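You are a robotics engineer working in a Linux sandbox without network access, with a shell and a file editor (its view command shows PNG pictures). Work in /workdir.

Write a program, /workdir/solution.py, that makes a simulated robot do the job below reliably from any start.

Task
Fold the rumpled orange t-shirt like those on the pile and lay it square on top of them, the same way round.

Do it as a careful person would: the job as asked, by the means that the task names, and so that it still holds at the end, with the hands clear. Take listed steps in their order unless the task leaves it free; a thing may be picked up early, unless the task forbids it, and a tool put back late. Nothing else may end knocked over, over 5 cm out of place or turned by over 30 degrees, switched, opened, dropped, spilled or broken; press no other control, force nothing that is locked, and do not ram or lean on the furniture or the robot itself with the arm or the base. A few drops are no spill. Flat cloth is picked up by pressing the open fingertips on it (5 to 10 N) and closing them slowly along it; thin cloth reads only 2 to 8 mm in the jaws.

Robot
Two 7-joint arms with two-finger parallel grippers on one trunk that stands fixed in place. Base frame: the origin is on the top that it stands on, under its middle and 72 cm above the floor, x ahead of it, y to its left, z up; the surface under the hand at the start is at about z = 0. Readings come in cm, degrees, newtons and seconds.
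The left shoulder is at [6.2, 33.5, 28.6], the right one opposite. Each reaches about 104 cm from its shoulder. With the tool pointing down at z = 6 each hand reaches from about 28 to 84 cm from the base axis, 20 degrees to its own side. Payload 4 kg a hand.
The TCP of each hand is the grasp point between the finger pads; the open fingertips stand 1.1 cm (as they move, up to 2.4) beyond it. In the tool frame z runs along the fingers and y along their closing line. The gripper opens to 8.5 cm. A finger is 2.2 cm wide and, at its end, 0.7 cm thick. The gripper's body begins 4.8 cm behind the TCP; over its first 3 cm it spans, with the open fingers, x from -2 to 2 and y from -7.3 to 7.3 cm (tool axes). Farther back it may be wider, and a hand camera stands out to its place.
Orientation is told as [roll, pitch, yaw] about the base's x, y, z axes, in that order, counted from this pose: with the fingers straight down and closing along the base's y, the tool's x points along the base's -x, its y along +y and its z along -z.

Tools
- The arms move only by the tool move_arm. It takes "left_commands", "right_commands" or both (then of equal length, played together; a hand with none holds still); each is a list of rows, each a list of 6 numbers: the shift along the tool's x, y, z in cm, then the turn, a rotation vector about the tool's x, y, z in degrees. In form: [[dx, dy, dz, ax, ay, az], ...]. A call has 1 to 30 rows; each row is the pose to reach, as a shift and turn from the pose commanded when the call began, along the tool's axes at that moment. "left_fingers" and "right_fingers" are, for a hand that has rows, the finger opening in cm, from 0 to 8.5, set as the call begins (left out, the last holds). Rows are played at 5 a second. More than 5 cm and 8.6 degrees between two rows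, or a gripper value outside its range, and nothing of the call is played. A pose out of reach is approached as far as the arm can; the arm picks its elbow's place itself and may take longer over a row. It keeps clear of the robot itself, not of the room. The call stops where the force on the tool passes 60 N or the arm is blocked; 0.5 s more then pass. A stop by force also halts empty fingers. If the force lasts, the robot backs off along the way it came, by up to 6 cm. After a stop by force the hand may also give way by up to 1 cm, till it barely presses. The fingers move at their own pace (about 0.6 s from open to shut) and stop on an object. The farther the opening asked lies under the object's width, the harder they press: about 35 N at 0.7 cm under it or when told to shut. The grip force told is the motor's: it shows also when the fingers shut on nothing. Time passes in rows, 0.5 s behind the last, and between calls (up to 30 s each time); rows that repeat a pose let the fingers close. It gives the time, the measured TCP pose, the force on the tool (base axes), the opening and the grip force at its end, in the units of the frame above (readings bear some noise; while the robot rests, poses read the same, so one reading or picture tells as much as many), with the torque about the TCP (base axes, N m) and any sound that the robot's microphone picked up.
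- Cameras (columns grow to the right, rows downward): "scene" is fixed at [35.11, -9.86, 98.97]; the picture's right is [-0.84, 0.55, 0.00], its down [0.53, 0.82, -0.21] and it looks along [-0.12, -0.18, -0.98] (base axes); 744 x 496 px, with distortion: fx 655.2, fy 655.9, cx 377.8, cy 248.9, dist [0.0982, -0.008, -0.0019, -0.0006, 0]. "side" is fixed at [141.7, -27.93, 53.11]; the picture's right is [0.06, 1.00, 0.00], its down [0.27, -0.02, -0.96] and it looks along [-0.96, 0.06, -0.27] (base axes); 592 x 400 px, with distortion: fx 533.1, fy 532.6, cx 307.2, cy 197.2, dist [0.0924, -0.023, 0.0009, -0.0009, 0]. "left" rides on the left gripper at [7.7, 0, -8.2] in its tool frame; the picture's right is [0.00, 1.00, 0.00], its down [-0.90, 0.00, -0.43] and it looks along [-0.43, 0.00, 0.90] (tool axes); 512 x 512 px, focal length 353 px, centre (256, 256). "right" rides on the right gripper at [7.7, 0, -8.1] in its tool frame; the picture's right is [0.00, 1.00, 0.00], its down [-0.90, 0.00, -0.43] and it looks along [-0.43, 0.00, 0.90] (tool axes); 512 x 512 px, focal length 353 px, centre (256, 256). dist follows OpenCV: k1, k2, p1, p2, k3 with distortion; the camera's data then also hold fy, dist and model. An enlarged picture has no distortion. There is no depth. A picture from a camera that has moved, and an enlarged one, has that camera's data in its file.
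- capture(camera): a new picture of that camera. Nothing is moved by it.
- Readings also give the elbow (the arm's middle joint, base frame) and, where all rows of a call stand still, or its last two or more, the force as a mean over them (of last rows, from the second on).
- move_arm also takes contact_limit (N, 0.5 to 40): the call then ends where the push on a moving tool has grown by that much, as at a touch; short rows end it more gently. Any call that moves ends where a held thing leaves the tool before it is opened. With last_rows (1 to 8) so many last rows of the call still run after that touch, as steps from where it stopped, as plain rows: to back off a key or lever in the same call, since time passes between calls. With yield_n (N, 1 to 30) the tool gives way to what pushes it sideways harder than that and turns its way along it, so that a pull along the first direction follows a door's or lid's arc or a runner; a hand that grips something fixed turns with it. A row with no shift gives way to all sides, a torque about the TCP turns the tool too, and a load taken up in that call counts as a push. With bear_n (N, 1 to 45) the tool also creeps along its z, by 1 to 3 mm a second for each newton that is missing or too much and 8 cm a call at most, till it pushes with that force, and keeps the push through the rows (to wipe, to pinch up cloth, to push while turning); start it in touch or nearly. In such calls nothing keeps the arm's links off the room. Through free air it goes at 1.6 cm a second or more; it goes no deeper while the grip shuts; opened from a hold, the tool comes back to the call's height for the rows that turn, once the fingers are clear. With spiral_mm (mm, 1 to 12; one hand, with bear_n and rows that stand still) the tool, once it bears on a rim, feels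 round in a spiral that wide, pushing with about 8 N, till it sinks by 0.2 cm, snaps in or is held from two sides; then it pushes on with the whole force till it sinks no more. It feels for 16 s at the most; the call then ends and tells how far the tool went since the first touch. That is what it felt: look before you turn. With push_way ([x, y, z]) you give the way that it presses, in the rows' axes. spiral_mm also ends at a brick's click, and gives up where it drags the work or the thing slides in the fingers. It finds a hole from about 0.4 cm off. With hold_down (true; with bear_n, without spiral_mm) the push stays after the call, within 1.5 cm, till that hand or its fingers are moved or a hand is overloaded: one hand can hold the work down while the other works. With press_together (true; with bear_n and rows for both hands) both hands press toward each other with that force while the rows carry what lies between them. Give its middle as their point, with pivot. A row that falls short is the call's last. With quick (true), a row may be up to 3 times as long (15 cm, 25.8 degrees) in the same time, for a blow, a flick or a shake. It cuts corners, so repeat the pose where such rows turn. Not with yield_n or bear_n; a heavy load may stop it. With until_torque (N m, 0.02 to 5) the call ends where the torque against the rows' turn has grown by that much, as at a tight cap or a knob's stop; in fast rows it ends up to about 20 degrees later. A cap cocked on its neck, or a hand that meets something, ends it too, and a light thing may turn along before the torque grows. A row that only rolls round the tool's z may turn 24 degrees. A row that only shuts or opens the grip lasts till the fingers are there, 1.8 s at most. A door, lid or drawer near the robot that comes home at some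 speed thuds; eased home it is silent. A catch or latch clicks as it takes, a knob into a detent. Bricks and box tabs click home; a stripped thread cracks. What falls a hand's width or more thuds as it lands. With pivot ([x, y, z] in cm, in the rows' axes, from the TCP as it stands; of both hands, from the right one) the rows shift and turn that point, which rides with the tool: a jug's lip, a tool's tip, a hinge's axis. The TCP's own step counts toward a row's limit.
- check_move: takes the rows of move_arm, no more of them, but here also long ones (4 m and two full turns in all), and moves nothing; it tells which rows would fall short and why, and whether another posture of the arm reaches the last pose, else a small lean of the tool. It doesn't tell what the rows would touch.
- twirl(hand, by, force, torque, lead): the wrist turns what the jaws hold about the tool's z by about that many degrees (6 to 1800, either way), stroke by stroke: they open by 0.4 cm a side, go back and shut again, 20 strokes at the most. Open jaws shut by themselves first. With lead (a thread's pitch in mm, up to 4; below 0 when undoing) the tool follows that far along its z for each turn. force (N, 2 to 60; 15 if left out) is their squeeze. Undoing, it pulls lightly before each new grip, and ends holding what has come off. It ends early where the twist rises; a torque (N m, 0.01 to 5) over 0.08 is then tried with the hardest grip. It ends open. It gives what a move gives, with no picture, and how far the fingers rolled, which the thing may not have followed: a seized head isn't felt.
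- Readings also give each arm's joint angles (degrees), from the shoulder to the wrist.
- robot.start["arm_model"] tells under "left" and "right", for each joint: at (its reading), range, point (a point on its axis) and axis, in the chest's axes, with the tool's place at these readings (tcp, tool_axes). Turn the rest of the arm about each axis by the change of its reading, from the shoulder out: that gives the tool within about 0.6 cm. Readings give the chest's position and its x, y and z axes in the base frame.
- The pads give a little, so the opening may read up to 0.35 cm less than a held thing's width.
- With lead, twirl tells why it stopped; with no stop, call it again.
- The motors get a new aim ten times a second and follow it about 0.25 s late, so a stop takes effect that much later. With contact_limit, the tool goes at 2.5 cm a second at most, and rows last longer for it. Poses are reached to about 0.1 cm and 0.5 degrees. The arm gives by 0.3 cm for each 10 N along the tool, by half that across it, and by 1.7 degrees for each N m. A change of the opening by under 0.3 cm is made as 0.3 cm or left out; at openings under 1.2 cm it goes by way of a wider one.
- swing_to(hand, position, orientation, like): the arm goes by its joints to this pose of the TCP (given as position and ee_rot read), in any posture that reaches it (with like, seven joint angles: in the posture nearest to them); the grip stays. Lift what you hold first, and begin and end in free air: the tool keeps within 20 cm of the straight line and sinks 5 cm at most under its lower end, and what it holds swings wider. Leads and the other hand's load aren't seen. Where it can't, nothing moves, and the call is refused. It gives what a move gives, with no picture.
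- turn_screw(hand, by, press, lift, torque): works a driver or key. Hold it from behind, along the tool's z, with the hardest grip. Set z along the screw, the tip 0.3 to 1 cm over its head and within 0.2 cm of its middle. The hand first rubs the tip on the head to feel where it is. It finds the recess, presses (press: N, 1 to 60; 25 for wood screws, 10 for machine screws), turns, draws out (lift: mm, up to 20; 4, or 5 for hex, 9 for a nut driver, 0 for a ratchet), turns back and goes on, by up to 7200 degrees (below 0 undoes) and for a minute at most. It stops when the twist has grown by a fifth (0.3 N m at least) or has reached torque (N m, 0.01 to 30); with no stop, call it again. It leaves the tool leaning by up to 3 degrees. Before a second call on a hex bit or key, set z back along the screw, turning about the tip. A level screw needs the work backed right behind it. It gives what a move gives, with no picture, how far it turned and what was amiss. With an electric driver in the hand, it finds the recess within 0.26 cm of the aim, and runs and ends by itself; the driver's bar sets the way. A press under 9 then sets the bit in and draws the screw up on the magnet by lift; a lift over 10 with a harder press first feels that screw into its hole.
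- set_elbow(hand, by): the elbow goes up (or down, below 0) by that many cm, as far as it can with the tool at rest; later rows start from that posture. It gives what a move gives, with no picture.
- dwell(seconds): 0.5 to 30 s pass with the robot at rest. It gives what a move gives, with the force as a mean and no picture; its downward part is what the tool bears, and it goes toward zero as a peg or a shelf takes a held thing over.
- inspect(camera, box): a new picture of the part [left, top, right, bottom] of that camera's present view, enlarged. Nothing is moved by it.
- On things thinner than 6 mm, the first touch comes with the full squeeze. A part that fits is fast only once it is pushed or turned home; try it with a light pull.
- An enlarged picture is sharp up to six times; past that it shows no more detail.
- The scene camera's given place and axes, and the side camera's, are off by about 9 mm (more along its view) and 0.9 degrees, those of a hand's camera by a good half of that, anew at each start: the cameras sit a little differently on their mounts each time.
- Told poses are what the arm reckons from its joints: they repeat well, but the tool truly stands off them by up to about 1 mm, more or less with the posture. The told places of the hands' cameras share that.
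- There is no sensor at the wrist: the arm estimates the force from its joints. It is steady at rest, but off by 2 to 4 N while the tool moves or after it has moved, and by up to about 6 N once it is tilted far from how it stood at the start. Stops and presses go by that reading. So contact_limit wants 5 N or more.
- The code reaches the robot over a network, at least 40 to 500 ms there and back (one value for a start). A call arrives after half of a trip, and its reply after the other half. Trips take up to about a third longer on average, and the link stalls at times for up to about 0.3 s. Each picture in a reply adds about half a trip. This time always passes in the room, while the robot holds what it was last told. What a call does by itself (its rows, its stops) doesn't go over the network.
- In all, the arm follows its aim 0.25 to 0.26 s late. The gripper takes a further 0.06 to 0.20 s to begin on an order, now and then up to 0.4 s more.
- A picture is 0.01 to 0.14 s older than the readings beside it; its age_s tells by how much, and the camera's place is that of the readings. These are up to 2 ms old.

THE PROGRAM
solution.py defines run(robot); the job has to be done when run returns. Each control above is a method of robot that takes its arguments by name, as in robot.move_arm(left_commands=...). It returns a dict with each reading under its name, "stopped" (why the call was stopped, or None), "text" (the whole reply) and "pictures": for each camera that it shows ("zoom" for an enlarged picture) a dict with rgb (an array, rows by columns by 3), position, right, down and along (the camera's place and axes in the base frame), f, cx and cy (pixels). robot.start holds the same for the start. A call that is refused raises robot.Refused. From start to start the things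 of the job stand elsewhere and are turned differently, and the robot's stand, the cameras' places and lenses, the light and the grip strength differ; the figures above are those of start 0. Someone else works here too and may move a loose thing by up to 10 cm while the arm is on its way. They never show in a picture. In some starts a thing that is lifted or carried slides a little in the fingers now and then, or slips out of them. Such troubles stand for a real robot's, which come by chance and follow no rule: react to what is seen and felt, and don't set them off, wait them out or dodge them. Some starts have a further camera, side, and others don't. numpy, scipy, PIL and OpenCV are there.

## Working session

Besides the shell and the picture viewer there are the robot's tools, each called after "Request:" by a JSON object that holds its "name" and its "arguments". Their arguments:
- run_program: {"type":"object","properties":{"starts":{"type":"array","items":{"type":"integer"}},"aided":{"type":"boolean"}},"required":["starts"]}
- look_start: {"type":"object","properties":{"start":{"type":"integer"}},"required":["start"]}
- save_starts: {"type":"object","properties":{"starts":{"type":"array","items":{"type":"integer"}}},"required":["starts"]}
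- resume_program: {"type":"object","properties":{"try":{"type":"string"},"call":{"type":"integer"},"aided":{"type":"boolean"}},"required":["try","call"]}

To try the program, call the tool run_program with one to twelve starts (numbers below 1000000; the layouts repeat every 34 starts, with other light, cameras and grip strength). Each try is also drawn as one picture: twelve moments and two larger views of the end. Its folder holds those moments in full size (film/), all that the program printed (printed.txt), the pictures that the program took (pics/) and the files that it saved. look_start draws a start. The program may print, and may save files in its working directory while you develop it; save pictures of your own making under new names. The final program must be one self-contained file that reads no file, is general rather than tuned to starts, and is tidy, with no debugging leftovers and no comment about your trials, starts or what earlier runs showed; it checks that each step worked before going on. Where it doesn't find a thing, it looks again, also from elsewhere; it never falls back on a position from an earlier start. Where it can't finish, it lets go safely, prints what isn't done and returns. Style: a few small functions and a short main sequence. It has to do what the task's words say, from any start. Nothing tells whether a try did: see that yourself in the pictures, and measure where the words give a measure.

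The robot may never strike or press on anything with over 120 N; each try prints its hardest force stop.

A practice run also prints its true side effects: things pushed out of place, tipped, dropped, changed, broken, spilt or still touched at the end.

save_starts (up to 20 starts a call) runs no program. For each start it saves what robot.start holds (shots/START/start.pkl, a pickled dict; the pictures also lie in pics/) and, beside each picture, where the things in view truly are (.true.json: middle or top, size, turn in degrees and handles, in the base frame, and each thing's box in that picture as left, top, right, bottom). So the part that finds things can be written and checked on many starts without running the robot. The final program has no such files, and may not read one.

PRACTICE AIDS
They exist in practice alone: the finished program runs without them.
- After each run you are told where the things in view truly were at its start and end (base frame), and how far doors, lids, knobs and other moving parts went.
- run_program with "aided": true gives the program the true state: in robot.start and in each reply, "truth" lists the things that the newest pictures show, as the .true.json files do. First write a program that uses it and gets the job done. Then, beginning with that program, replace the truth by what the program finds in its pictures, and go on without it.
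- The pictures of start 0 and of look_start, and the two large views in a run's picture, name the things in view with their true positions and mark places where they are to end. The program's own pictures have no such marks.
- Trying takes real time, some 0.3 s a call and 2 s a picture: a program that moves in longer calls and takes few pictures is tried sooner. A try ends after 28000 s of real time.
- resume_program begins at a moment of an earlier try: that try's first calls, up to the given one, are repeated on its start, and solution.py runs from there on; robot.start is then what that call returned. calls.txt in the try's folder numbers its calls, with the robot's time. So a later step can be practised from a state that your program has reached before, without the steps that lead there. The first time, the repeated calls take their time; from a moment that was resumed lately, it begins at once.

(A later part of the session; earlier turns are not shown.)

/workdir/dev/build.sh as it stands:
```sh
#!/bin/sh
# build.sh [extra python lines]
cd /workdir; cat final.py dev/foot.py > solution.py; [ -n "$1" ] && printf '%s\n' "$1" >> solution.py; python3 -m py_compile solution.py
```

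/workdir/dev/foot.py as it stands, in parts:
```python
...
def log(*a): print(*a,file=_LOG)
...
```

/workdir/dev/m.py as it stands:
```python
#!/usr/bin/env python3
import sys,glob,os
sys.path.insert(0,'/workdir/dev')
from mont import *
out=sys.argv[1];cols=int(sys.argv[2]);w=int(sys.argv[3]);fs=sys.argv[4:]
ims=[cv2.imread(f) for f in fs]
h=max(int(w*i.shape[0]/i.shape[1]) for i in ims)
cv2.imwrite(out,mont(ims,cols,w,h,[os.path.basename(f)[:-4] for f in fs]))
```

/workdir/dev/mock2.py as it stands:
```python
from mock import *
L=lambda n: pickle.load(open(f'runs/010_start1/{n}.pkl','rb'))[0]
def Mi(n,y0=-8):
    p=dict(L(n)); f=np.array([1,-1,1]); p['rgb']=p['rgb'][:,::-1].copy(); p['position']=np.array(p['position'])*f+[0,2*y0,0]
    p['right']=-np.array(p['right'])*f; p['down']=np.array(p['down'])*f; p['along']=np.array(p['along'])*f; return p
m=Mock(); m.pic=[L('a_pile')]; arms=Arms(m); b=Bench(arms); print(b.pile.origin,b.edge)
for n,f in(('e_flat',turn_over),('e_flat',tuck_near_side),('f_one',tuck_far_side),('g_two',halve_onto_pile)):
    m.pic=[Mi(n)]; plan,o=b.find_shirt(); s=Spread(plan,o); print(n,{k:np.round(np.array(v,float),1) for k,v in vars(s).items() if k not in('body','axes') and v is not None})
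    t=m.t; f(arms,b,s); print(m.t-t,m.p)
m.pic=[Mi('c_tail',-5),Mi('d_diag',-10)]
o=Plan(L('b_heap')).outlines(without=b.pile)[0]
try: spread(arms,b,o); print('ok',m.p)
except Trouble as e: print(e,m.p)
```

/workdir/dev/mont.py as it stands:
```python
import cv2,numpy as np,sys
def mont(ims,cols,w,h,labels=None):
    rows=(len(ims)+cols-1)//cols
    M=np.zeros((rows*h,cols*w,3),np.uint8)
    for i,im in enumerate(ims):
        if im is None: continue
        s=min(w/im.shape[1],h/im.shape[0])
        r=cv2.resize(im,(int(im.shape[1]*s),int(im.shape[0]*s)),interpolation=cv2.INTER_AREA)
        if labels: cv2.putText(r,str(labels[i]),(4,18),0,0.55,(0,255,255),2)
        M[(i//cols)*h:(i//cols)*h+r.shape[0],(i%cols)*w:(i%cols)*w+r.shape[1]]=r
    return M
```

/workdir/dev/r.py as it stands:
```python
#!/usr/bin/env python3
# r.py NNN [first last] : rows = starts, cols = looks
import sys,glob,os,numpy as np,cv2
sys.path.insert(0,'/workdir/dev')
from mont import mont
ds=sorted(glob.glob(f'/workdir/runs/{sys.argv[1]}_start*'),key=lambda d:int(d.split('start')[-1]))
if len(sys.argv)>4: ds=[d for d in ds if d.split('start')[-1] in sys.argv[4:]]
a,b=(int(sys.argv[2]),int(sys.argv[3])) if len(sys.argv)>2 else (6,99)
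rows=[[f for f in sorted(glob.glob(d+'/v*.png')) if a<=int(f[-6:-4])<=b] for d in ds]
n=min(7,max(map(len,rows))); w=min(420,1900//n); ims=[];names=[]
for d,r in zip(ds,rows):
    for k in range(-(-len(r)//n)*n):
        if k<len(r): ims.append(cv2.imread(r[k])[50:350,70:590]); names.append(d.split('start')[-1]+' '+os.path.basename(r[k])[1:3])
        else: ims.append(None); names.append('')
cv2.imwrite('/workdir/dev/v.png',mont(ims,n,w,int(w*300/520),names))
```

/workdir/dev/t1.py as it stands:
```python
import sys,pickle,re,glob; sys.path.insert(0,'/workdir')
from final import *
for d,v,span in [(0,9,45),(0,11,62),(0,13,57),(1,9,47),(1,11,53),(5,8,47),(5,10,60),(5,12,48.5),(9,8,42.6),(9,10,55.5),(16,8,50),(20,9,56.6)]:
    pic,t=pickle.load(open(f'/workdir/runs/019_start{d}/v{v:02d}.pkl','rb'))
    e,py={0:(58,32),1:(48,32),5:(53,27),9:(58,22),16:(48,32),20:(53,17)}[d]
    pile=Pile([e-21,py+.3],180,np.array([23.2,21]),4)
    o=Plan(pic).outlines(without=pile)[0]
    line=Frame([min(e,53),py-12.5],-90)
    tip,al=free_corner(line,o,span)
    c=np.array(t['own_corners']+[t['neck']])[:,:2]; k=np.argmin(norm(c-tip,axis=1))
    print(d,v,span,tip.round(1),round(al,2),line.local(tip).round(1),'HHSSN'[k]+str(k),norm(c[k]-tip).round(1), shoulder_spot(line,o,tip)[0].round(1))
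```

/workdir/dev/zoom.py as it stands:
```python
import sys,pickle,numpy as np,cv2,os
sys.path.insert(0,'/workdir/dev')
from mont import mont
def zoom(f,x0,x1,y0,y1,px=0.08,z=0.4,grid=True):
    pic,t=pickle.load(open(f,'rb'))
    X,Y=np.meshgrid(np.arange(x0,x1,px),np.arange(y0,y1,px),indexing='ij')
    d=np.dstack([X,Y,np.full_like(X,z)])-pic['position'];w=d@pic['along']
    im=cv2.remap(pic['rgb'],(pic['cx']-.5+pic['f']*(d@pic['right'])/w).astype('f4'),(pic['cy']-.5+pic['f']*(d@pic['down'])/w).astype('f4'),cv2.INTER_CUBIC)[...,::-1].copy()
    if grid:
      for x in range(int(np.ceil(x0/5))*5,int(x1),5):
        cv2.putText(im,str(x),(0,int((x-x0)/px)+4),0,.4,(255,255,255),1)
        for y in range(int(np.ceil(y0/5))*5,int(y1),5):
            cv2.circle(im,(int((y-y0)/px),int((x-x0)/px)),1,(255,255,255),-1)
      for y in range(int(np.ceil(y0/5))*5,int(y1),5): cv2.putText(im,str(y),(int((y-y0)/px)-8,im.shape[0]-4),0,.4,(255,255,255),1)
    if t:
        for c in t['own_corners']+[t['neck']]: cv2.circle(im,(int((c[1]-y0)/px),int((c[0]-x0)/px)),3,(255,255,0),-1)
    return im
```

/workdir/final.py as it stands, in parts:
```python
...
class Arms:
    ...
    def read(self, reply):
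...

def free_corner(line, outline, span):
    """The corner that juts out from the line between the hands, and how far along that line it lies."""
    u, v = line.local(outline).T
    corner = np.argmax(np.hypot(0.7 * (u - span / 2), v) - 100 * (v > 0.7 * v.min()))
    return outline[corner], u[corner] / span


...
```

```bash
cd /workdir && python3 - <<'E'
s=open('final.py').read()
s=s.replace('def free_corner(line, outline, span):','def free_corner(line, outline):')
s=s.replace('0.7 * (u - span / 2), v)','0.7 * (u - u.max() / 2), v)').replace('return outline[corner], u[corner] / span','return outline[corner], u[corner] / u.max()')
s=s.replace('free_corner(line, outline, span)','free_corner(line, outline)')
open('final.py','w').write(s)
E
sed -i 's/free_corner(line,o,span)/free_corner(line,o)/' dev/t1.py; python3 dev/t1.py && python3 dev/mock2.py | tail -1 && dev/build.sh '_D.limit=400'
```

```text
0 9 45 [32.6 -3. ] 0.43 [ 22.5 -20.4] H0 1.8 [43.3 -9.2]
0 11 62 [ 26.  -20.4] 0.75 [ 39.9 -27. ] S3 1.5 [29.5 -7.3]
0 13 57 [ 27. -13.] 0.64 [ 32.5 -26. ] S2 1.7 [33.1 -0.9]
1 9 47 [25.  12.8] 0.15 [  6.7 -23. ] S2 1.1 [29.1 -0.1]
1 11 53 [23.8 -7.8] 0.57 [ 27.3 -24.2] H1 0.6 [ 34.4 -15.2]
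5 8 47 [34.6 11.6] 0.06 [  2.9 -18.4] S2 1.5 [36.9 -2.1]
5 10 60 [ 26.2 -25.8] 0.89 [ 40.3 -26.8] S3 0.6 [ 28.7 -12.4]
5 12 48.5 [29.2 -4. ] 0.38 [ 18.5 -23.8] S2 0.6 [38.7 -7.8]
9 8 42.6 [29.8 -8.8] 0.4 [ 18.3 -23.2] H0 0.2 [ 39.5 -18.4]
9 10 55.5 [ 27.2 -12.6] 0.41 [ 22.1 -25.8] S3 0.6 [ 35.  -23.5]
16 8 50 [23.2  7.6] 0.25 [ 11.9 -24.8] S2 0.4 [28. -5.]
20 9 56.6 [ 21.  -10.8] 0.31 [ 15.3 -32. ] S2 1.3 [ 26.7 -22.9]
the trailing end of the shirt is not in view {'left': array([33.1, 33.3, 20. ]), 'right': array([30.9, -4.3, 33.3])}
```

Request:
{"name": "run_program", "arguments": {"starts": [0,1,5,9,16,20], "aided": true}}

```text
start 0: the program ran to its end; ended at 401 s after 153 calls; force stops 0; side effects: club tee is still touched; picture: runs/022_start0/film.png
truly, at the start (base frame, cm): orange t-shirt middle [26.2, -14.8, 3.3], its own corners (two of the hem, then the upper outer ends) [[27.3, -9.8, 3.5], [28.9, -11.7, 0.1], [26.7, -18.8, 0.1], [20.3, -4.3, 1.1]], the middle of its top edge [20.0, -16.1, 0.2], 17% lying open; folded orange t-shirt middle [37.0, 32.3, 3.1], turned 91.0 degrees
truly, at the end (base frame, cm): orange t-shirt middle [35.2, 3.9, 1.7], its own corners (two of the hem, then the upper outer ends) [[37.1, -16.2, 4.6], [43.6, 1.5, 0.2], [39.5, 20.5, 2.3], [27.9, 10.0, 0.6]], the middle of its top edge [33.3, 20.0, 0.4], 31% lying open; folded orange t-shirt middle [36.2, 32.1, 1.0], turned 89.0 degrees; folded orange t-shirt middle [37.0, 32.6, 3.1], turned 92.0 degrees; thumb nut middle [27.5, 50.2, 1.2], turned -90.0 degrees; red spacer middle [22.5, 50.2, 2.1], turned 90.0 degrees; arm parts board middle [36.8, 56.2, 1.1], turned 90.0 degrees; frame leaflet middle [6.1, 80.0, 13.3], turned 90.0 degrees
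Trying again: no cloth in the right hand.
Trying again: a move ended early: stopped in row 11 (left hand): the arm was blocked (forearm on something outside); the commanded pose is now the measured one.
dev stop

start 1: the program ran to its end; ended at 401 s after 162 calls; force stops 0; side effects: none; picture: runs/022_start1/film.png
truly, at the start (base frame, cm): orange t-shirt middle [20.8, -14.1, 3.3], its own corners (two of the hem, then the upper outer ends) [[24.6, -10.6, 3.5], [24.8, -13.1, 0.1], [19.0, -17.7, 0.1], [21.8, -2.1, 1.1]], the middle of its top edge [14.9, -11.7, 0.2], 17% lying open
truly, at the end (base frame, cm): orange t-shirt middle [36.5, -8.1, -0.2], its own corners (two of the hem, then the upper outer ends) [[50.3, 17.9, -1.8], [30.9, 16.7, 0.2], [40.1, -22.2, 0.2], [50.0, -19.2, -10.8]], the middle of its top edge [33.5, -29.8, 0.2], 66% lying open; folded orange t-shirt middle [27.0, 32.3, 3.1], turned 91.0 degrees
dev stop

start 5: the program ran to its end; ended at 402 s after 167 calls; force stops 0; side effects: club tee is still touched; picture: runs/022_start5/film.png
truly, at the start (base frame, cm): orange t-shirt middle [29.7, -14.0, 3.3], its own corners (two of the hem, then the upper outer ends) [[32.2, -9.5, 3.5], [33.2, -11.8, 0.1], [29.0, -18.0, 0.1], [27.1, -2.3, 1.1]], the middle of its top edge [23.4, -13.4, 0.2], 18% lying open
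truly, at the end (base frame, cm): orange t-shirt middle [45.5, -17.4, 1.1], its own corners (two of the hem, then the upper outer ends) [[29.1, -6.8, 0.2], [49.7, 16.1, 0.8], [31.2, -12.7, 1.3], [40.6, -41.5, 0.1]], the middle of its top edge [44.5, -36.1, 0.6], 49% lying open; folded orange t-shirt middle [32.0, 27.3, 3.1], turned 91.0 degrees; folded orange t-shirt middle [31.2, 26.8, 1.0], turned 89.0 degrees; orange motor arm middle [45.5, 51.6, 3.5], turned 90.0 degrees; blue motor arm middle [39.7, 51.6, 3.5], turned 90.0 degrees; arm parts board middle [31.8, 51.2, 1.1], turned 90.0 degrees; thumb nut middle [22.5, 45.2, 1.2], turned -90.0 degrees; orange motor arm middle [33.9, 51.6, 3.5], turned 90.0 degrees; thumb nut middle [22.5, 49.2, 1.2], turned -90.0 degrees; red spacer middle [17.5, 45.2, 2.1], turned 90.0 degrees
Trying again: the shirt does not fall open.
dev stop

start 9: the program ran to its end; ended at 316 s after 110 calls; force stops 0; side effects: none; picture: runs/022_start9/film.png
truly, at the start (base frame, cm): orange t-shirt middle [29.5, -25.1, 3.3], its own corners (two of the hem, then the upper outer ends) [[31.9, -20.5, 3.5], [33.0, -22.8, 0.1], [29.0, -29.1, 0.1], [26.6, -13.4, 1.1]], the middle of its top edge [23.2, -24.7, 0.2], 17% lying open; folded orange t-shirt middle [37.0, 22.3, 3.1], turned 91.0 degrees
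truly, at the end (base frame, cm): orange t-shirt middle [36.7, 22.0, 5.6], its own corners (two of the hem, then the upper outer ends) [[27.2, 16.3, 4.4], [27.8, 24.7, 5.8], [31.5, 18.0, 5.7], [30.3, 26.2, 6.7]], the middle of its top edge [24.7, 22.8, 3.6], 27% lying open; folded orange t-shirt middle [37.0, 22.3, 3.1], turned 91.0 degrees; wiring chart middle [5.1, -80.0, 13.3], turned 90.0 degrees
dev stop

start 16: the program ran to its end; ended at 314 s after 119 calls; force stops 0; side effects: none; picture: runs/022_start16/film.png
truly, at the start (base frame, cm): orange t-shirt middle [28.4, -14.8, 3.3], its own corners (two of the hem, then the upper outer ends) [[32.6, -11.8, 3.5], [32.5, -14.3, 0.1], [26.2, -18.1, 0.1], [31.0, -3.1, 1.1]], the middle of its top edge [22.9, -11.7, 0.2], 18% lying open
truly, at the end (base frame, cm): orange t-shirt middle [27.5, 32.3, 5.6], its own corners (two of the hem, then the upper outer ends) [[17.2, 28.9, 5.4], [17.4, 36.1, 5.3], [22.1, 27.8, 5.9], [20.3, 35.9, 5.6]], the middle of its top edge [15.4, 33.0, 4.3], 26% lying open; folded orange t-shirt middle [27.0, 32.3, 3.1], turned 91.0 degrees
dev stop

start 20: the program ran to its end; ended at 400 s after 162 calls; force stops 0; side effects: club tee is still touched; picture: runs/022_start20/film.png
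truly, at the start (base frame, cm): orange t-shirt middle [25.2, -29.5, 3.3], its own corners (two of the hem, then the upper outer ends) [[25.9, -24.5, 3.5], [27.7, -26.3, 0.1], [26.0, -33.5, 0.1], [18.5, -19.5, 1.1]], the middle of its top edge [19.1, -31.3, 0.2], 17% lying open; folded orange t-shirt middle [32.0, 17.3, 3.1], turned 91.0 degrees; folded orange t-shirt middle [31.2, 16.8, 1.0], turned 89.0 degrees
truly, at the end (base frame, cm): orange t-shirt middle [38.9, -23.9, 0.6], its own corners (two of the hem, then the upper outer ends) [[23.3, 0.4, 1.1], [48.7, -1.0, 2.8], [42.0, -34.9, 0.8], [31.7, -36.1, 0.1]], the middle of its top edge [39.5, -45.1, 0.2], 71% lying open; folded orange t-shirt middle [32.0, 17.3, 3.1], turned 91.0 degrees; folded orange t-shirt middle [31.2, 16.8, 1.0], turned 89.0 degrees
dev stop
```

```bash
cd /workdir; cat > dev/s.sh <<'E'
#!/bin/sh
for d in $(ls -d /workdir/runs/$1_start* | sort -t t -k3 -n); do echo == ${d##*/}; grep -aE "^(STEP|RESULT|TROUBLE|SPREAD|TENSION|PINCH)" $d/log.txt | python3 -c "
import sys,re
out=[];last=None
for l in sys.stdin:
    l=l.strip()
    if l.startswith('TENSION'): last='  T'+l[7:]; continue
    if last: out.append(last); last=None
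    if l.startswith('STEP free_corner'): continue
    if l.startswith('PINCH'): l='  P '+' '.join(h[0]+w for h,w in re.findall(r\"'(left|right)': \(\[[^]]*\], -?\d+, ([\d.]+)\",l))
    if l.startswith('RESULT free_corner'): l='  along '+re.findall(r'float64\(([-\d.]+)',l)[-1][:4]
    if l.startswith('SPREAD'): l=re.sub(r\"['{}:]\",'',l[7:]).replace('print_','p').replace('origin','o').replace('.0,',',')
    if l.startswith('  ') and out: out[-1]+=' |'+l[1:]
    else: out.append(l)
print('\n'.join(o.replace('\n  T',' | T') for o in out).replace('\n  T',' | T'))
"; done
E
chmod +x dev/s.sh; dev/s.sh 022
```

```text
== 022_start0
o [14.7, -8.4], angle -68.5, flat 0, smooth 0, width 4.8, length 18.6, waver 2.4, pat [0, 16.0], psize [0, 0.0], collar 19.4
STEP spread call 16 | P r0.48 | P l0.24 | T 5.4 span 50.5 0.24 0.4 | along 0.22 | P r0.4 | P l0.36 | T 4.3 span 55.1 0.36 0.4 | along 0.34 | P r0.32
STEP lay_flat call 73 | T 4.3 span 43.9 0.36 0.32
o [31.7, 16.8], angle -100.9, flat 1, smooth 0, width 27.2, length 44.1, waver 0.2, pat [26.1, 13.9], psize [15, 11.0], collar 8.9
STEP turn_over call 83 | P l0.44 r0.48
STEP lay_flat call 87 | T 4.7 span 42.8 0.44 0.48
o [24.2, 16.2], angle -91.1, flat 1, smooth 0, width 31.4, length 46.2, waver 0.3, pat [0, 16.0], psize [0, 0.0], collar 15.4
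STEP turn_over call 97 | P l0.48 r0.4
STEP lay_flat call 101 | T 4.0 span 44.2 0.48 0.4
TROUBLE lay_flat no cloth in the right hand
TROUBLE turn_over no cloth in the right hand
STEP put_down call 105
o [34.8, 16.6], angle -90, flat 0, smooth 0.0
STEP spread call 116 | P r0.44 | P l0.64 | T 4.1 span 47.2 0.64 0.44
TROUBLE spread a move ended early: stopped in row 11 (left hand): the arm was blocked (forearm on something outside); the commanded pose is now the measured one
STEP put_down call 136
o [28.2, 20.1], angle -91, flat 0, smooth 0, width 14.3, length 39.8, waver 2.1, pat [10.7, 6.9], psize [14.6, 7.9], collar 2.7
STEP spread call 150 | P r4.04
== 022_start1
o [19.2, -1.4], angle -90, flat 0, smooth 0.0
STEP spread call 17 | P r0.4 | P l0.44 | T 4.8 span 48.8 0.44 0.4 | along 0.28 | P r0.4 | P l0.4 | T 5.4 span 55.8 0.4 0.4 | along 0.29 | P r0.36
STEP lay_flat call 75 | T 5.8 span 41.7 0.4 0.36
o [30.7, 14.8], angle -106.2, flat 1, smooth 0, width 25.5, length 44.5, waver 0.1, pat [27, 16.0], psize [14.9, 12.7], collar 20.4
STEP spread call 86 | P r0.29 | P l0.4 | T 4.1 span 60.3 0.4 0.29 | along 0.87 | P r0.4 | P l0.48 | T 4.1 span 59.3 0.48 0.36 | along 0.32 | P r0.36
STEP lay_flat call 140 | T 6.5 span 43.1 0.48 0.36
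o [24.1, 14.3], angle -91.9, flat 1, smooth 1, width 26.5, length 45.9, waver 0.1, pat [29.4, 15.1], psize [13.9, 11.5], collar 16.7
STEP tuck_near_side call 154 | P l0.36 r0.36
== 022_start5
o [15.9, -7.4], angle -61.3, flat 0, smooth 0, width 11.5, length 19.9, waver 3.1, pat [0, 16.0], psize [0, 0.0], collar 15.8
STEP spread call 15 | P r0.38 | P l0.38 | T 4.6 span 43.8 0.38 0.38 | along 0.44 | P l0.45 | P r0.45 | T 4.7 span 57.2 0.45 0.45 | along 0.45 | P l0.45 | P r0.45 | T 5.6 span 54.2 0.45 0.45 | along 0.99 | P r0.38 | P l0.38 | T 5.4 span 52.0 0.38 0.38 | along 0.02
TROUBLE spread the shirt does not fall open
STEP put_down call 117
o [32.3, 14.0], angle -89.2, flat 0, smooth 0, width 20.4, length 36.5, waver 1, pat [0, 16.0], psize [0, 0.0], collar 12.4
STEP spread call 123 | P r0.35 | P l0.45 | T 6.6 span 52.6 0.45 0.35 | along 0.43 | P l0.29 | P r0.45
== 022_start9
o [16.2, -18.9], angle -61.8, flat 0, smooth 0, width 8.1, length 18.9, waver 2.9, pat [0, 16.0], psize [0, 0.0], collar 16.2
STEP spread call 14 | P r0.42 | P l0.34 | T 5.6 span 44.4 0.34 0.42 | along 0.12 | P r0.46 | P l0.42 | T 4.3 span 52.8 0.42 0.42 | along 0.29 | P r0.34
STEP lay_flat call 69 | T 5.2 span 41.7 0.34 0.34
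o [22.3, 3.4], angle -87.4, flat 1, smooth 1, width 30.6, length 45.7, waver 0.1, pat [29.7, 16.2], psize [13.8, 13.0], collar 17.4
STEP tuck_near_side call 78 | P l0.3 r0.27
o [29.3, 6.1], angle -88.2, flat 1, smooth 1, width 27.6, length 46.6, waver 0.3, pat [30.4, 8.3], psize [13.7, 12.8], collar 6.7
STEP tuck_far_side call 89 | P l0.42 r0.34
o [29.5, 5.5], angle -88, flat 1, smooth 1, width 18.7, length 46.6, waver 0.2, pat [30.7, 9.0], psize [14.2, 13.2], collar 8.4
STEP halve_onto_pile call 100 | P l0.65 r0.65
STEP lies_square call 108
RESULT lies_square True
== 022_start16
o [12.4, -7.4], angle -56.4, flat 0, smooth 0.0
STEP spread call 15 | P r0.48 | P l0.45 | T 4.6 span 46.8 0.45 0.48 | along 0.20 | P r0.39 | P l0.48 | T 4.6 span 53.9 0.48 0.39 | along 0.30 | P r0.45
STEP lay_flat call 70 | T 5.6 span 42.1 0.48 0.45
o [26.4, 14.4], angle -91.9, flat 1, smooth 1, width 22.8, length 45.5, waver 0.1, pat [29.1, 15.4], psize [13.4, 12.2], collar 16.8
STEP tuck_near_side call 82 | P l0.39 r0.45
o [23.4, 16.1], angle -85.9, flat 1, smooth 1, width 24.5, length 47.9, waver 0.3, pat [30.8, 8.6], psize [14.2, 13.2], collar 6.4
STEP tuck_far_side call 96 | P l0.45 r0.33
o [24.4, 16.1], angle -87.3, flat 1, smooth 1, width 17.9, length 48.3, waver 0.2, pat [31.2, 9.2], psize [14.4, 12.9], collar 7.4
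STEP halve_onto_pile call 107 | P l0.75 r0.72
STEP lies_square call 114
RESULT lies_square True
== 022_start20
o [13.8, -23.3], angle -67.8, flat 0, smooth 0, width 4.3, length 18.4, waver 2.3, pat [0, 16.0], psize [0, 0.0], collar 19.6
STEP spread call 16 | P r0.41 | P l0.43 | T 4.4 span 51.1 0.43 0.41 | along 0.16 | P r0.32 | P l0.41 | T 5.2 span 61.7 0.41 0.28 | along 0.93 | P r0.43 | P l0.41 | T 4.1 span 58.5 0.41 0.41 | along 0.29 | P r0.32
STEP lay_flat call 96 | T 5.3 span 41.7 0.36 0.32
o [33.4, 1.6], angle -104.4, flat 1, smooth 0, width 25.7, length 44.3, waver 0.7, pat [27, 14.8], psize [14.8, 10.9], collar 19.0
STEP spread call 107 | P r0.41 | P l0.36 | T 4.2 span 48.9 0.36 0.41 | along 0.66 | P r0.41 | P l0.48 | T 4.0 span 57.2 0.48 0.41 | along 0.24 | P r0.32
STEP lay_flat call 158
```

```bash
cd /workdir && python3 dev/r.py 022 7 30 0 1 5 20
```

```text
(no output)
```

View /workdir/dev/v.png

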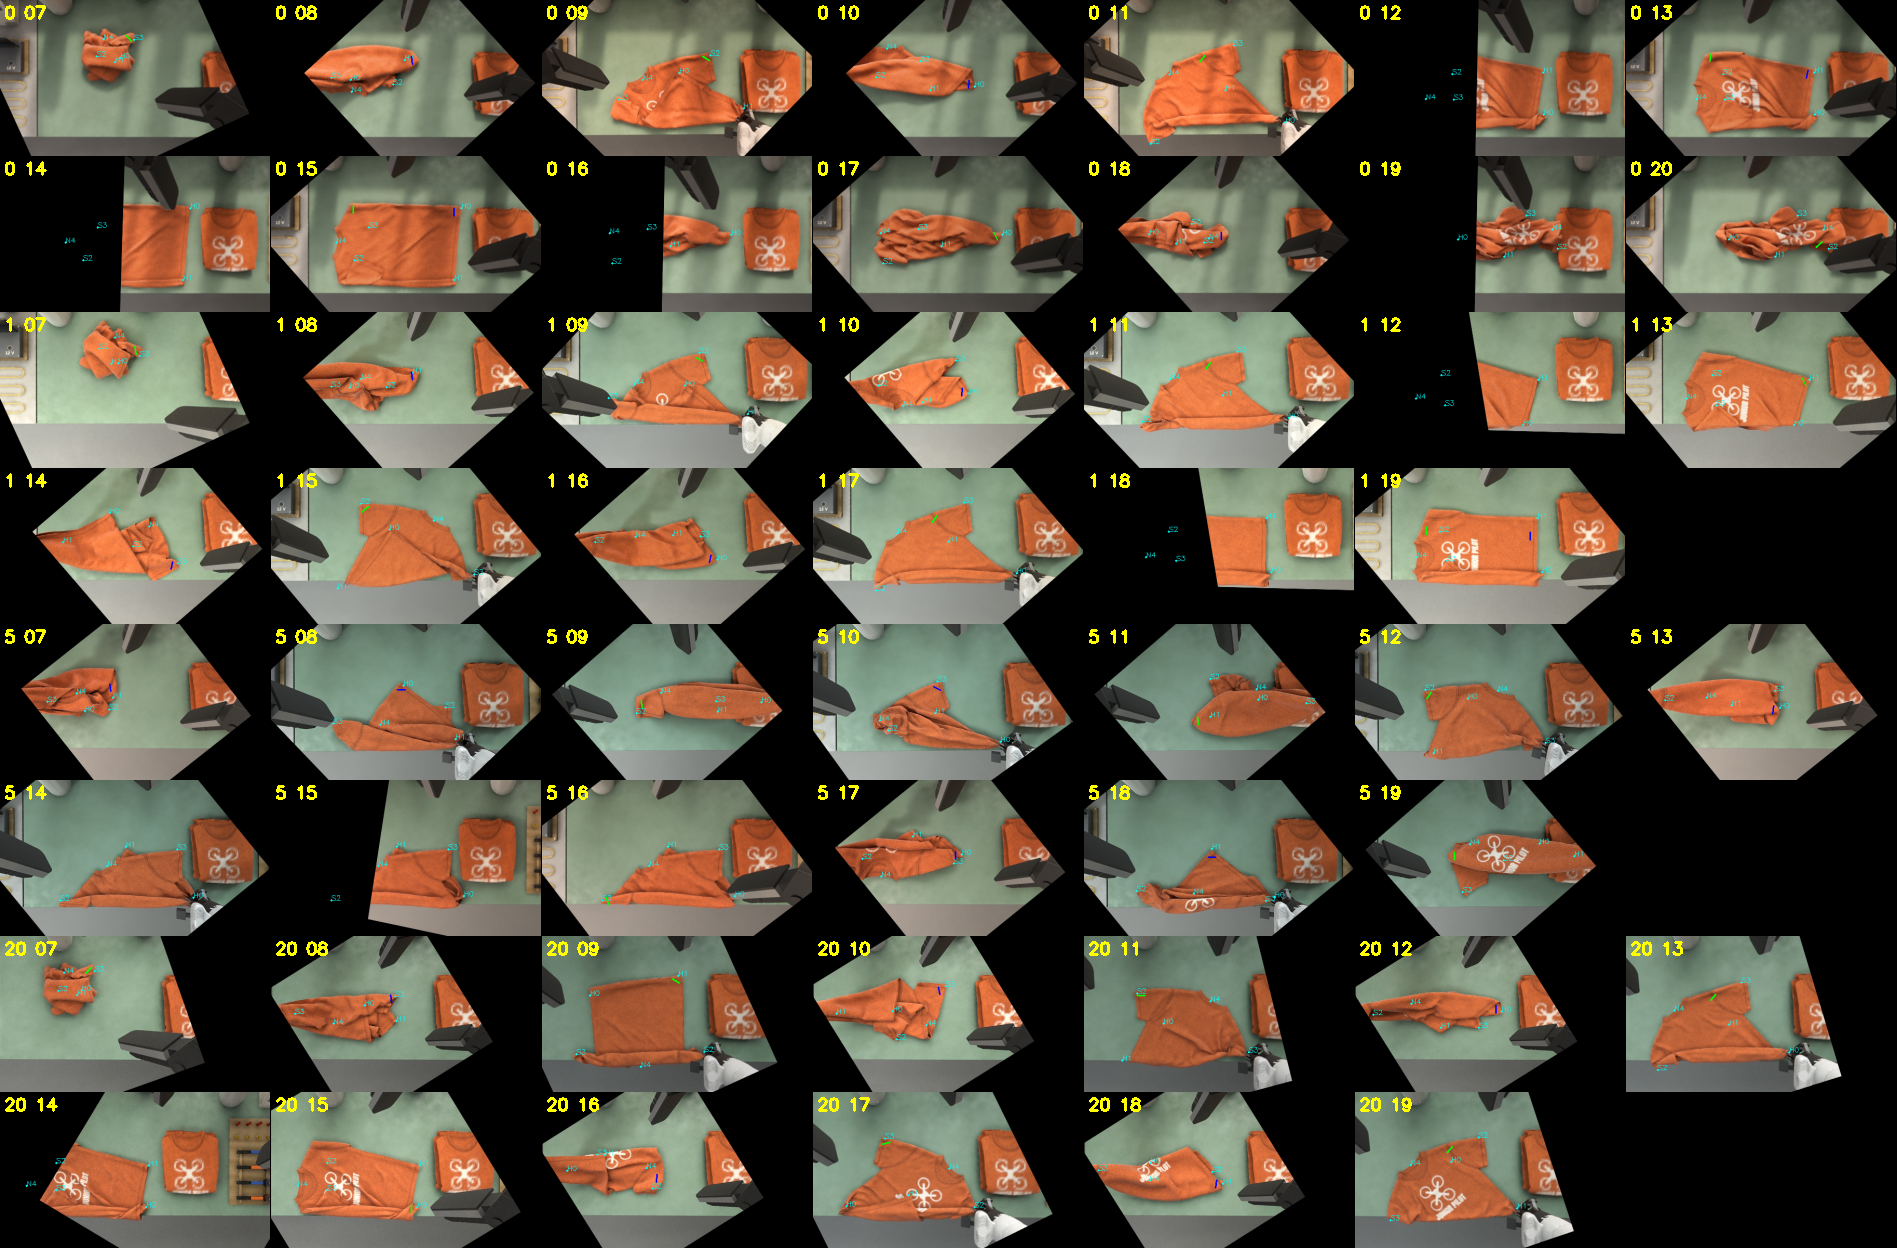

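```bash
cd /workdir && cat dev/e.py; python3 dev/e.py 022; grep -a -B14 -A3 "was blocked" runs/022_start0/log.txt | cut -c1-170 | head -24; grep -a -B12 "TROUBLE lay_flat" runs/022_start0/log.txt | cut -c1-150; cat runs/022_start0/film/*.json 2>/dev/null | head -3; ls runs/022_start0/film
```

```text
#!/usr/bin/env python3
# e.py run/vNN ... : zoom on packet with the true pile box (21.5 x 24.4)
import sys,re,pickle,numpy as np,cv2,glob
sys.path.insert(0,'/workdir/dev')
from zoom import *
ims=[];names=[]
fs=[]
for a in sys.argv[1:]:
    for d in sorted(glob.glob(f'/workdir/runs/{a}*'),key=lambda d:int(d.split('start')[-1])):
        L=open(d+'/log.txt').read().split('\n'); p=None; want=False
        for l in L:
            if l.startswith('PILE'): p=[float(v) for v in re.findall(r'-?[\d.]+',l)[:3]]
            if l.startswith('STEP lies_square'): want=True
            if l.startswith('LOOK') and want: fs.append((f"{d}/{l.split()[1]}.pkl",p)); want=False
for f,p in fs:
    px=.07; im=zoom(f,p[0]-16,p[0]+16,p[1]-16,p[1]+16,px,5.5,False); a=np.radians(p[2]); R=np.array([[np.cos(a),np.sin(a)],[-np.sin(a),np.cos(a)]])
    for m,c in((0,(255,255,0)),(2.5,(255,0,0))):
        q=(np.array([[1,1],[1,-1],[-1,-1],[-1,1]])*[12.2+m,10.75+m]@R+16)/px; cv2.polylines(im,[q[:,::-1].astype('i4')],True,c,1)
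    ims.append(im); names.append(f.split('/')[-2]+' '+f[-7:-4])
cv2.imwrite('/workdir/dev/v1.png',mont(ims,min(4,len(ims)),457,457,names))
    131 r [ 34.7 -37.8  24. ] F [0.3, 0.8, -0.1] w 0.44 n 3 t339 r26 [-26   3 -17 116   1  60  98] 
TENSION 0.8 span 38.7 0.64 0.44
    132 l [35.9  2.2 24. ] F [-2.3, -1.5, 0.8] w 0.64 n 3 t341 r18 [  8  31 -58  93  28  71  19] 
    132 r [ 34.8 -39.   24. ] F [-0.6, 1.5, -0.9] w 0.44 n 3 t341 r18 [-27   3 -16 116   1  60 100] 
TENSION 1.5 span 41.2 0.64 0.44
    133 l [35.9  3.5 23.9] F [0.1, -1.4, -0.6] w 0.64 n 3 t342 r20 [  5  30 -60  95  28  70  19] 
    133 r [ 34.8 -40.2  24. ] F [0.3, 1.8, 0.7] w 0.44 n 3 t342 r20 [-28   4 -15 115   1  60 103] 
TENSION 1.6 span 43.7 0.64 0.44
    134 l [35.9  4.6 24. ] F [0.2, -2.9, -0.1] w 0.64 n 3 t344 r21 [  2  29 -61  96  27  70  21] 
    134 r [ 34.7 -41.5  24.1] F [-1.8, 2.9, -0.8] w 0.44 n 3 t344 r21 [-30   4 -14 115   1  60 105] 
TENSION 2.9 span 46.1 0.64 0.44
    135 l [35.9  5.2 24. ] F [0.2, -4.7, 0.3] w 0.64 n 3 t345 r18 [  1  29 -61  97  27  69  21] 
    135 r [ 34.7 -42.   23.9] F [-1.1, 3.6, -0.7] w 0.44 n 3 t345 r18 [-30   4 -13 115   1  60 106] 
TENSION 4.1 span 47.2 0.64 0.44
    136 l [20.1 19.7 36. ] F [0.6, -3.8, -3.4] w 0.64 n 23 t349 r59 [-34 -28 -39 109 -18  93  87] stopped in row 11 (left hand): the arm was blocked (forearm on something
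    136 r [ 19.7 -27.4  36. ] F [-0.1, 3.4, 0.9] w 0.44 n 23 t349 r59 [-23 -26 -21 113  -9  91  96] stopped in row 11 (left hand): the arm was blocked (forearm on somethi
TROUBLE spread a move ended early: stopped in row 11 (left hand): the arm was blocked (forearm on something outside); the commanded pose is now the measured one
STEP put_down call 136
    137 l [20.1 19.7 36. ] F [-0.1, -0.8, -1.7] w 5.08 n 3 t351 r25 [-34 -28 -38 109 -18  93  87] 
    138 l [20.1 19.7 48. ] F [-0.8, 1.7, -0.5] w 5.08 n 3 t352 r13 [-35 -23 -36  86 -16 113  84] 
STEP lay_flat call 101
    102 l [26.7 14.5 24. ] F [-1.5, 0.3, -0.8] w 0.48 n 7 t264 r26 [  6   1 -36 118   1  60  48] 
    102 r [ 25.6 -24.6  24. ] F [-0.9, -1.0, -2.2] w 0.4 n 7 t264 r26 [  3   1 -36 121  13  69  42] 
TENSION -0.6 span 39.2 0.48 0.4
    103 l [26.8 15.9 24. ] F [-1.7, -0.5, -0.1] w 0.48 n 3 t265 r14 [  4   0 -34 119   0  59  51] 
    103 r [ 25.6 -26.   23.9] F [-0.1, 2.7, -0.9] w 0.4 n 3 t265 r14 [  2   0 -34 123  13  68  45] 
TENSION 1.6 span 41.9 0.48 0.4
    104 l [26.7 17.  24. ] F [0.7, -3.1, 0.0] w 0.48 n 3 t267 r14 [  3  -1 -33 120   0  59  55] 
    104 r [ 25.6 -27.1  24. ] F [-1.6, 4.9, -0.6] w 0.4 n 3 t267 r14 [  0  -1 -33 123  12  68  49] 
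TENSION 4.0 span 44.2 0.48 0.4
    105 l [26.8 17.9 23.9] F [-0.3, 1.4, 0.4] w 0.48 n 3 t268 r17 [  2  -1 -32 121   0  59  56] stopped in row 3 (right hand): the held thing left the
    105 r [ 25.4 -28.1  24.1] F [-0.8, -0.1, 0.5] w 0.0 n 3 t268 r17 [  0  -2 -31 124  12  67  51] stopped in row 3 (right hand): the held thing left 
TROUBLE lay_flat no cloth in the right hand
00_0s.png
01_22s.png
02_50s.png
03_77s.png
04_95s.png
05_125s.png
06_148s.png
07_187s.png
08_221s.png
09_270s.png
10_342s.png
11_401s.png
```

View /workdir/dev/v1.png

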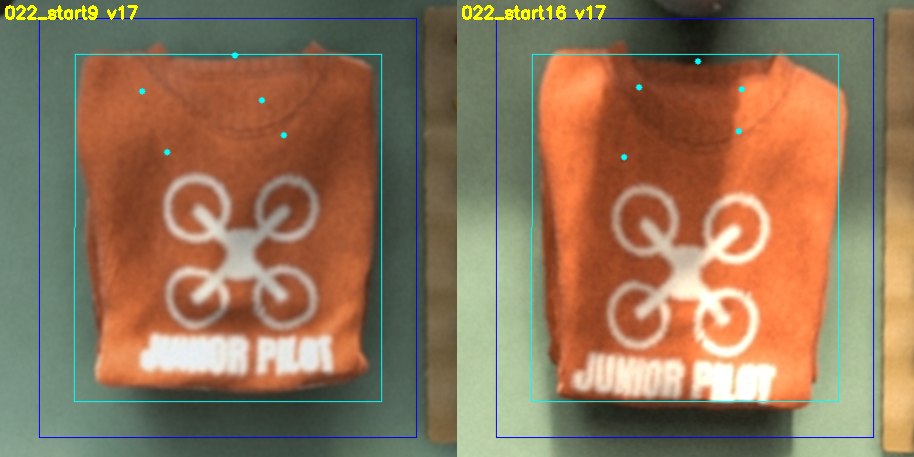

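```bash
cd /workdir && python3 dev/m.py dev/v.png 3 620 start0/pics/000_side.png start0/pics/000_scene.png runs/022_start0/film/10_342s.png; python3 - <<'E'
import pickle,numpy as np
from scipy.spatial.transform import Rotation as R
st=pickle.load(open('/workdir/shots/0/start.pkl','rb'))
def fk(h,q):
    m=st['arm_model'][h]; P=np.array(m['point']+[m['tcp']],float); A=np.array(m['axis'],float)
    for i in range(7):
        r=R.from_rotvec(A[i]*np.radians(q[i]-m['at'][i])); P[i+1:]=r.apply(P[i+1:]-P[i])+P[i]; A[i+1:]=r.apply(A[i+1:]) if i<6 else A[i+1:]
    return (P+[0,0,28.6]).round(1)
print(fk('left',[-34,-28,-39,109,-18,93,87])[[1,3,5,7]]); print(fk('right',[-23,-26,-21,113,-9,91,96])[[1,3,5,7]])
E
```

```text
[[  5.7  33.4  28.6]
 [-11.1  22.3  65.6]
 [ 20.3  20.3  67.2]
 [ 20.4  19.8  36.2]]
[[  5.8 -33.5  28.6]
 [-11.4 -26.2  66.3]
 [ 20.  -27.6  67. ]
 [ 20.3 -27.7  36.1]]
```

View /workdir/dev/v.png

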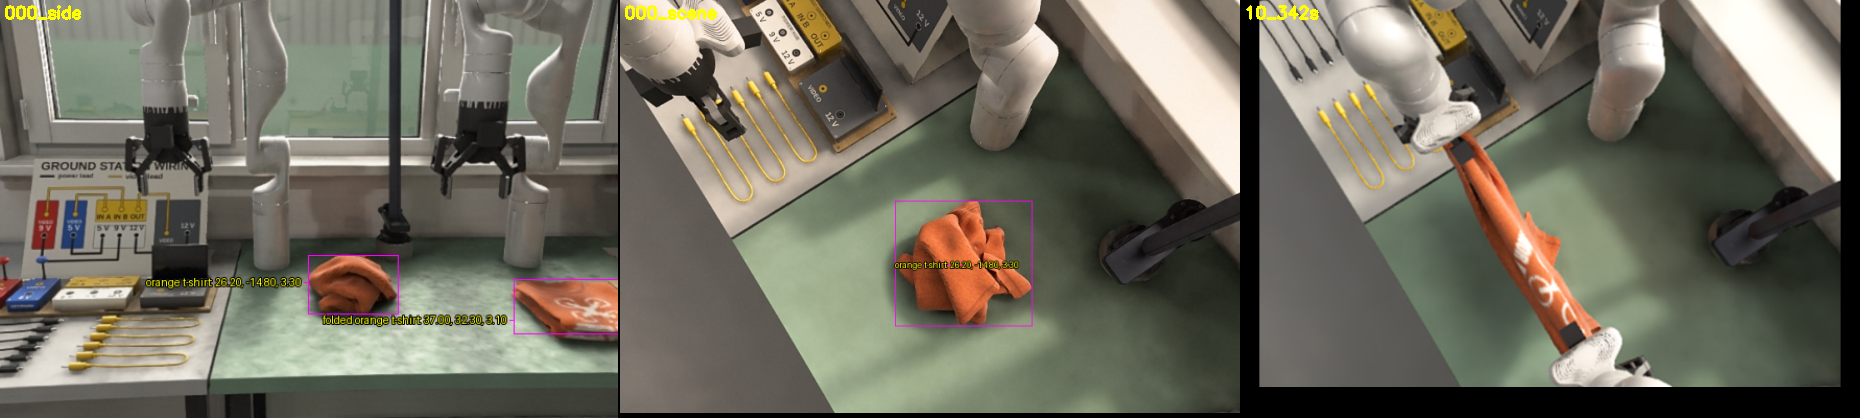

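```bash
cd /workdir && python3 - <<'E'
import pickle,numpy as np,cv2,sys
sys.path.insert(0,'dev'); from mont import mont
ims=[];names=[]
for s in (0,9,5,20,1,16):
    st=pickle.load(open(f'shots/{s}/start.pkl','rb')); pic=st['pictures']['scene']
    px=.25;X,Y=np.meshgrid(np.arange(-40,65,px),np.arange(-70,70,px),indexing='ij')
    d=np.dstack([X,Y,0*X])-pic['position'];w=d@pic['along']
    im=cv2.remap(pic['rgb'],(pic['cx']+pic['f']*(d@pic['right'])/w).astype('f4'),(pic['cy']+pic['f']*(d@pic['down'])/w).astype('f4'),cv2.INTER_CUBIC)[...,::-1].copy()
    for x in range(-40,65,10): cv2.line(im,(0,int((x+40)/px)),(560,int((x+40)/px)),(255,255,0),1); cv2.putText(im,str(x),(520,int((x+40)/px)),0,.4,(255,255,0))
    ims.append(im);names.append(str(s))
cv2.imwrite('dev/v.png',mont(ims,3,560,420,names))
E
python3 - <<'E'
import pickle,numpy as np,re,glob
from scipy.spatial.transform import Rotation as R
st=pickle.load(open('/workdir/shots/0/start.pkl','rb'))
def fk(h,q):
    m=st['arm_model'][h]; P=np.array(m['point']+[m['tcp']],float); A=np.array(m['axis'],float)
    for i in range(4):
        r=R.from_rotvec(A[i]*np.radians(q[i]-m['at'][i])); P[i+1:]=r.apply(P[i+1:]-P[i])+P[i]; A[i+1:]=r.apply(A[i+1:])
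    return (P+[0,0,28.6]).round(1)
for f in sorted(glob.glob('/workdir/runs/02[12]_*/log.txt')):
    o=[]
    for l in open(f):
        m=re.match(r'\s+(\d+) ([lr]) (\[.*?\]).*r\d+ \[(.*?)\]',l)
        if m:
            e=fk({'l':'left','r':'right'}[m[2]],[float(v) for v in m[4].split()])[3]
            if e[0]<-6: o.append(f'{m[1]}{m[2]} {m[3]} e{e[0]:.0f}')
    print(f[14:27],len(o),o[:6])
E
```

```text
021_start9/lo 3 ['50l [16.  37.5 26. ] e-12', '61l [16.  37.4 31.1] e-8', '62l [15.9 37.4 25.9] e-13']
022_start0/lo 10 ['11l [33.4 31.6 47.4] e-8', '68r [30.6 -9.9 47.3] e-7', '80l [33.4 32.2 47.4] e-10', '94l [33.6 32.3 47.3] e-10', '113l [33.5 32.1 47.3] e-9', '136l [20.1 19.7 36. ] e-11']
022_start1/lo 14 ['5l [25.8 18.4 47.2] e-8', '7l [26.3 36.4 47.3] e-10', '9l [26.5 30.  47.3] e-8', '10l [26.4 29.7 47.3] e-10', '12l [23.6 33.1 47.4] e-11', '70r [30.6 -9.8 47.2] e-8']
022_start16/l 10 ['5l [25.9 17.7 47.3] e-7', '7l [26.4 35.9 47.4] e-10', '9l [26.5 29.4 47.3] e-8', '10l [26.4 29.1 47.3] e-9', '12l [23.6 32.6 47.4] e-10', '65r [30.6 -9.7 47.3] e-8']
022_start20/l 6 ['11l [28.6 19.4 47.3] e-6', '37r [ 30.  -22.   47.3] e-12', '66r [ 29.6 -26.7  47.2] e-12', '91r [ 29.7 -25.5  47.3] e-9', '104l [28.8 19.  47.4] e-11', '128r [ 29.8 -21.1  47.3] e-12']
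022_start5/lo 8 ['12l [28.5 27.7 47.3] e-8', '64r [ 30.3 -15.7  47.4] e-9', '90r [ 30.2 -13.9  47.3] e-10', '114r [ 30.5 -13.   47.4] e-9', '118r [ 30.5 -13.   47.4] e-9', '120l [28.5 28.  47.3] e-12']
022_start9/lo 6 ['39r [ 30.4 -13.8  47.3] e-8', '64r [ 30.1 -18.3  47.2] e-11', '75l [33.5 23.5 47.3] e-8', '86l [33.7 23.3 47.3] e-9', '97l [33.5 23.4 47.3] e-9', '109l [33.8 23.4 47.3] e-8']
```

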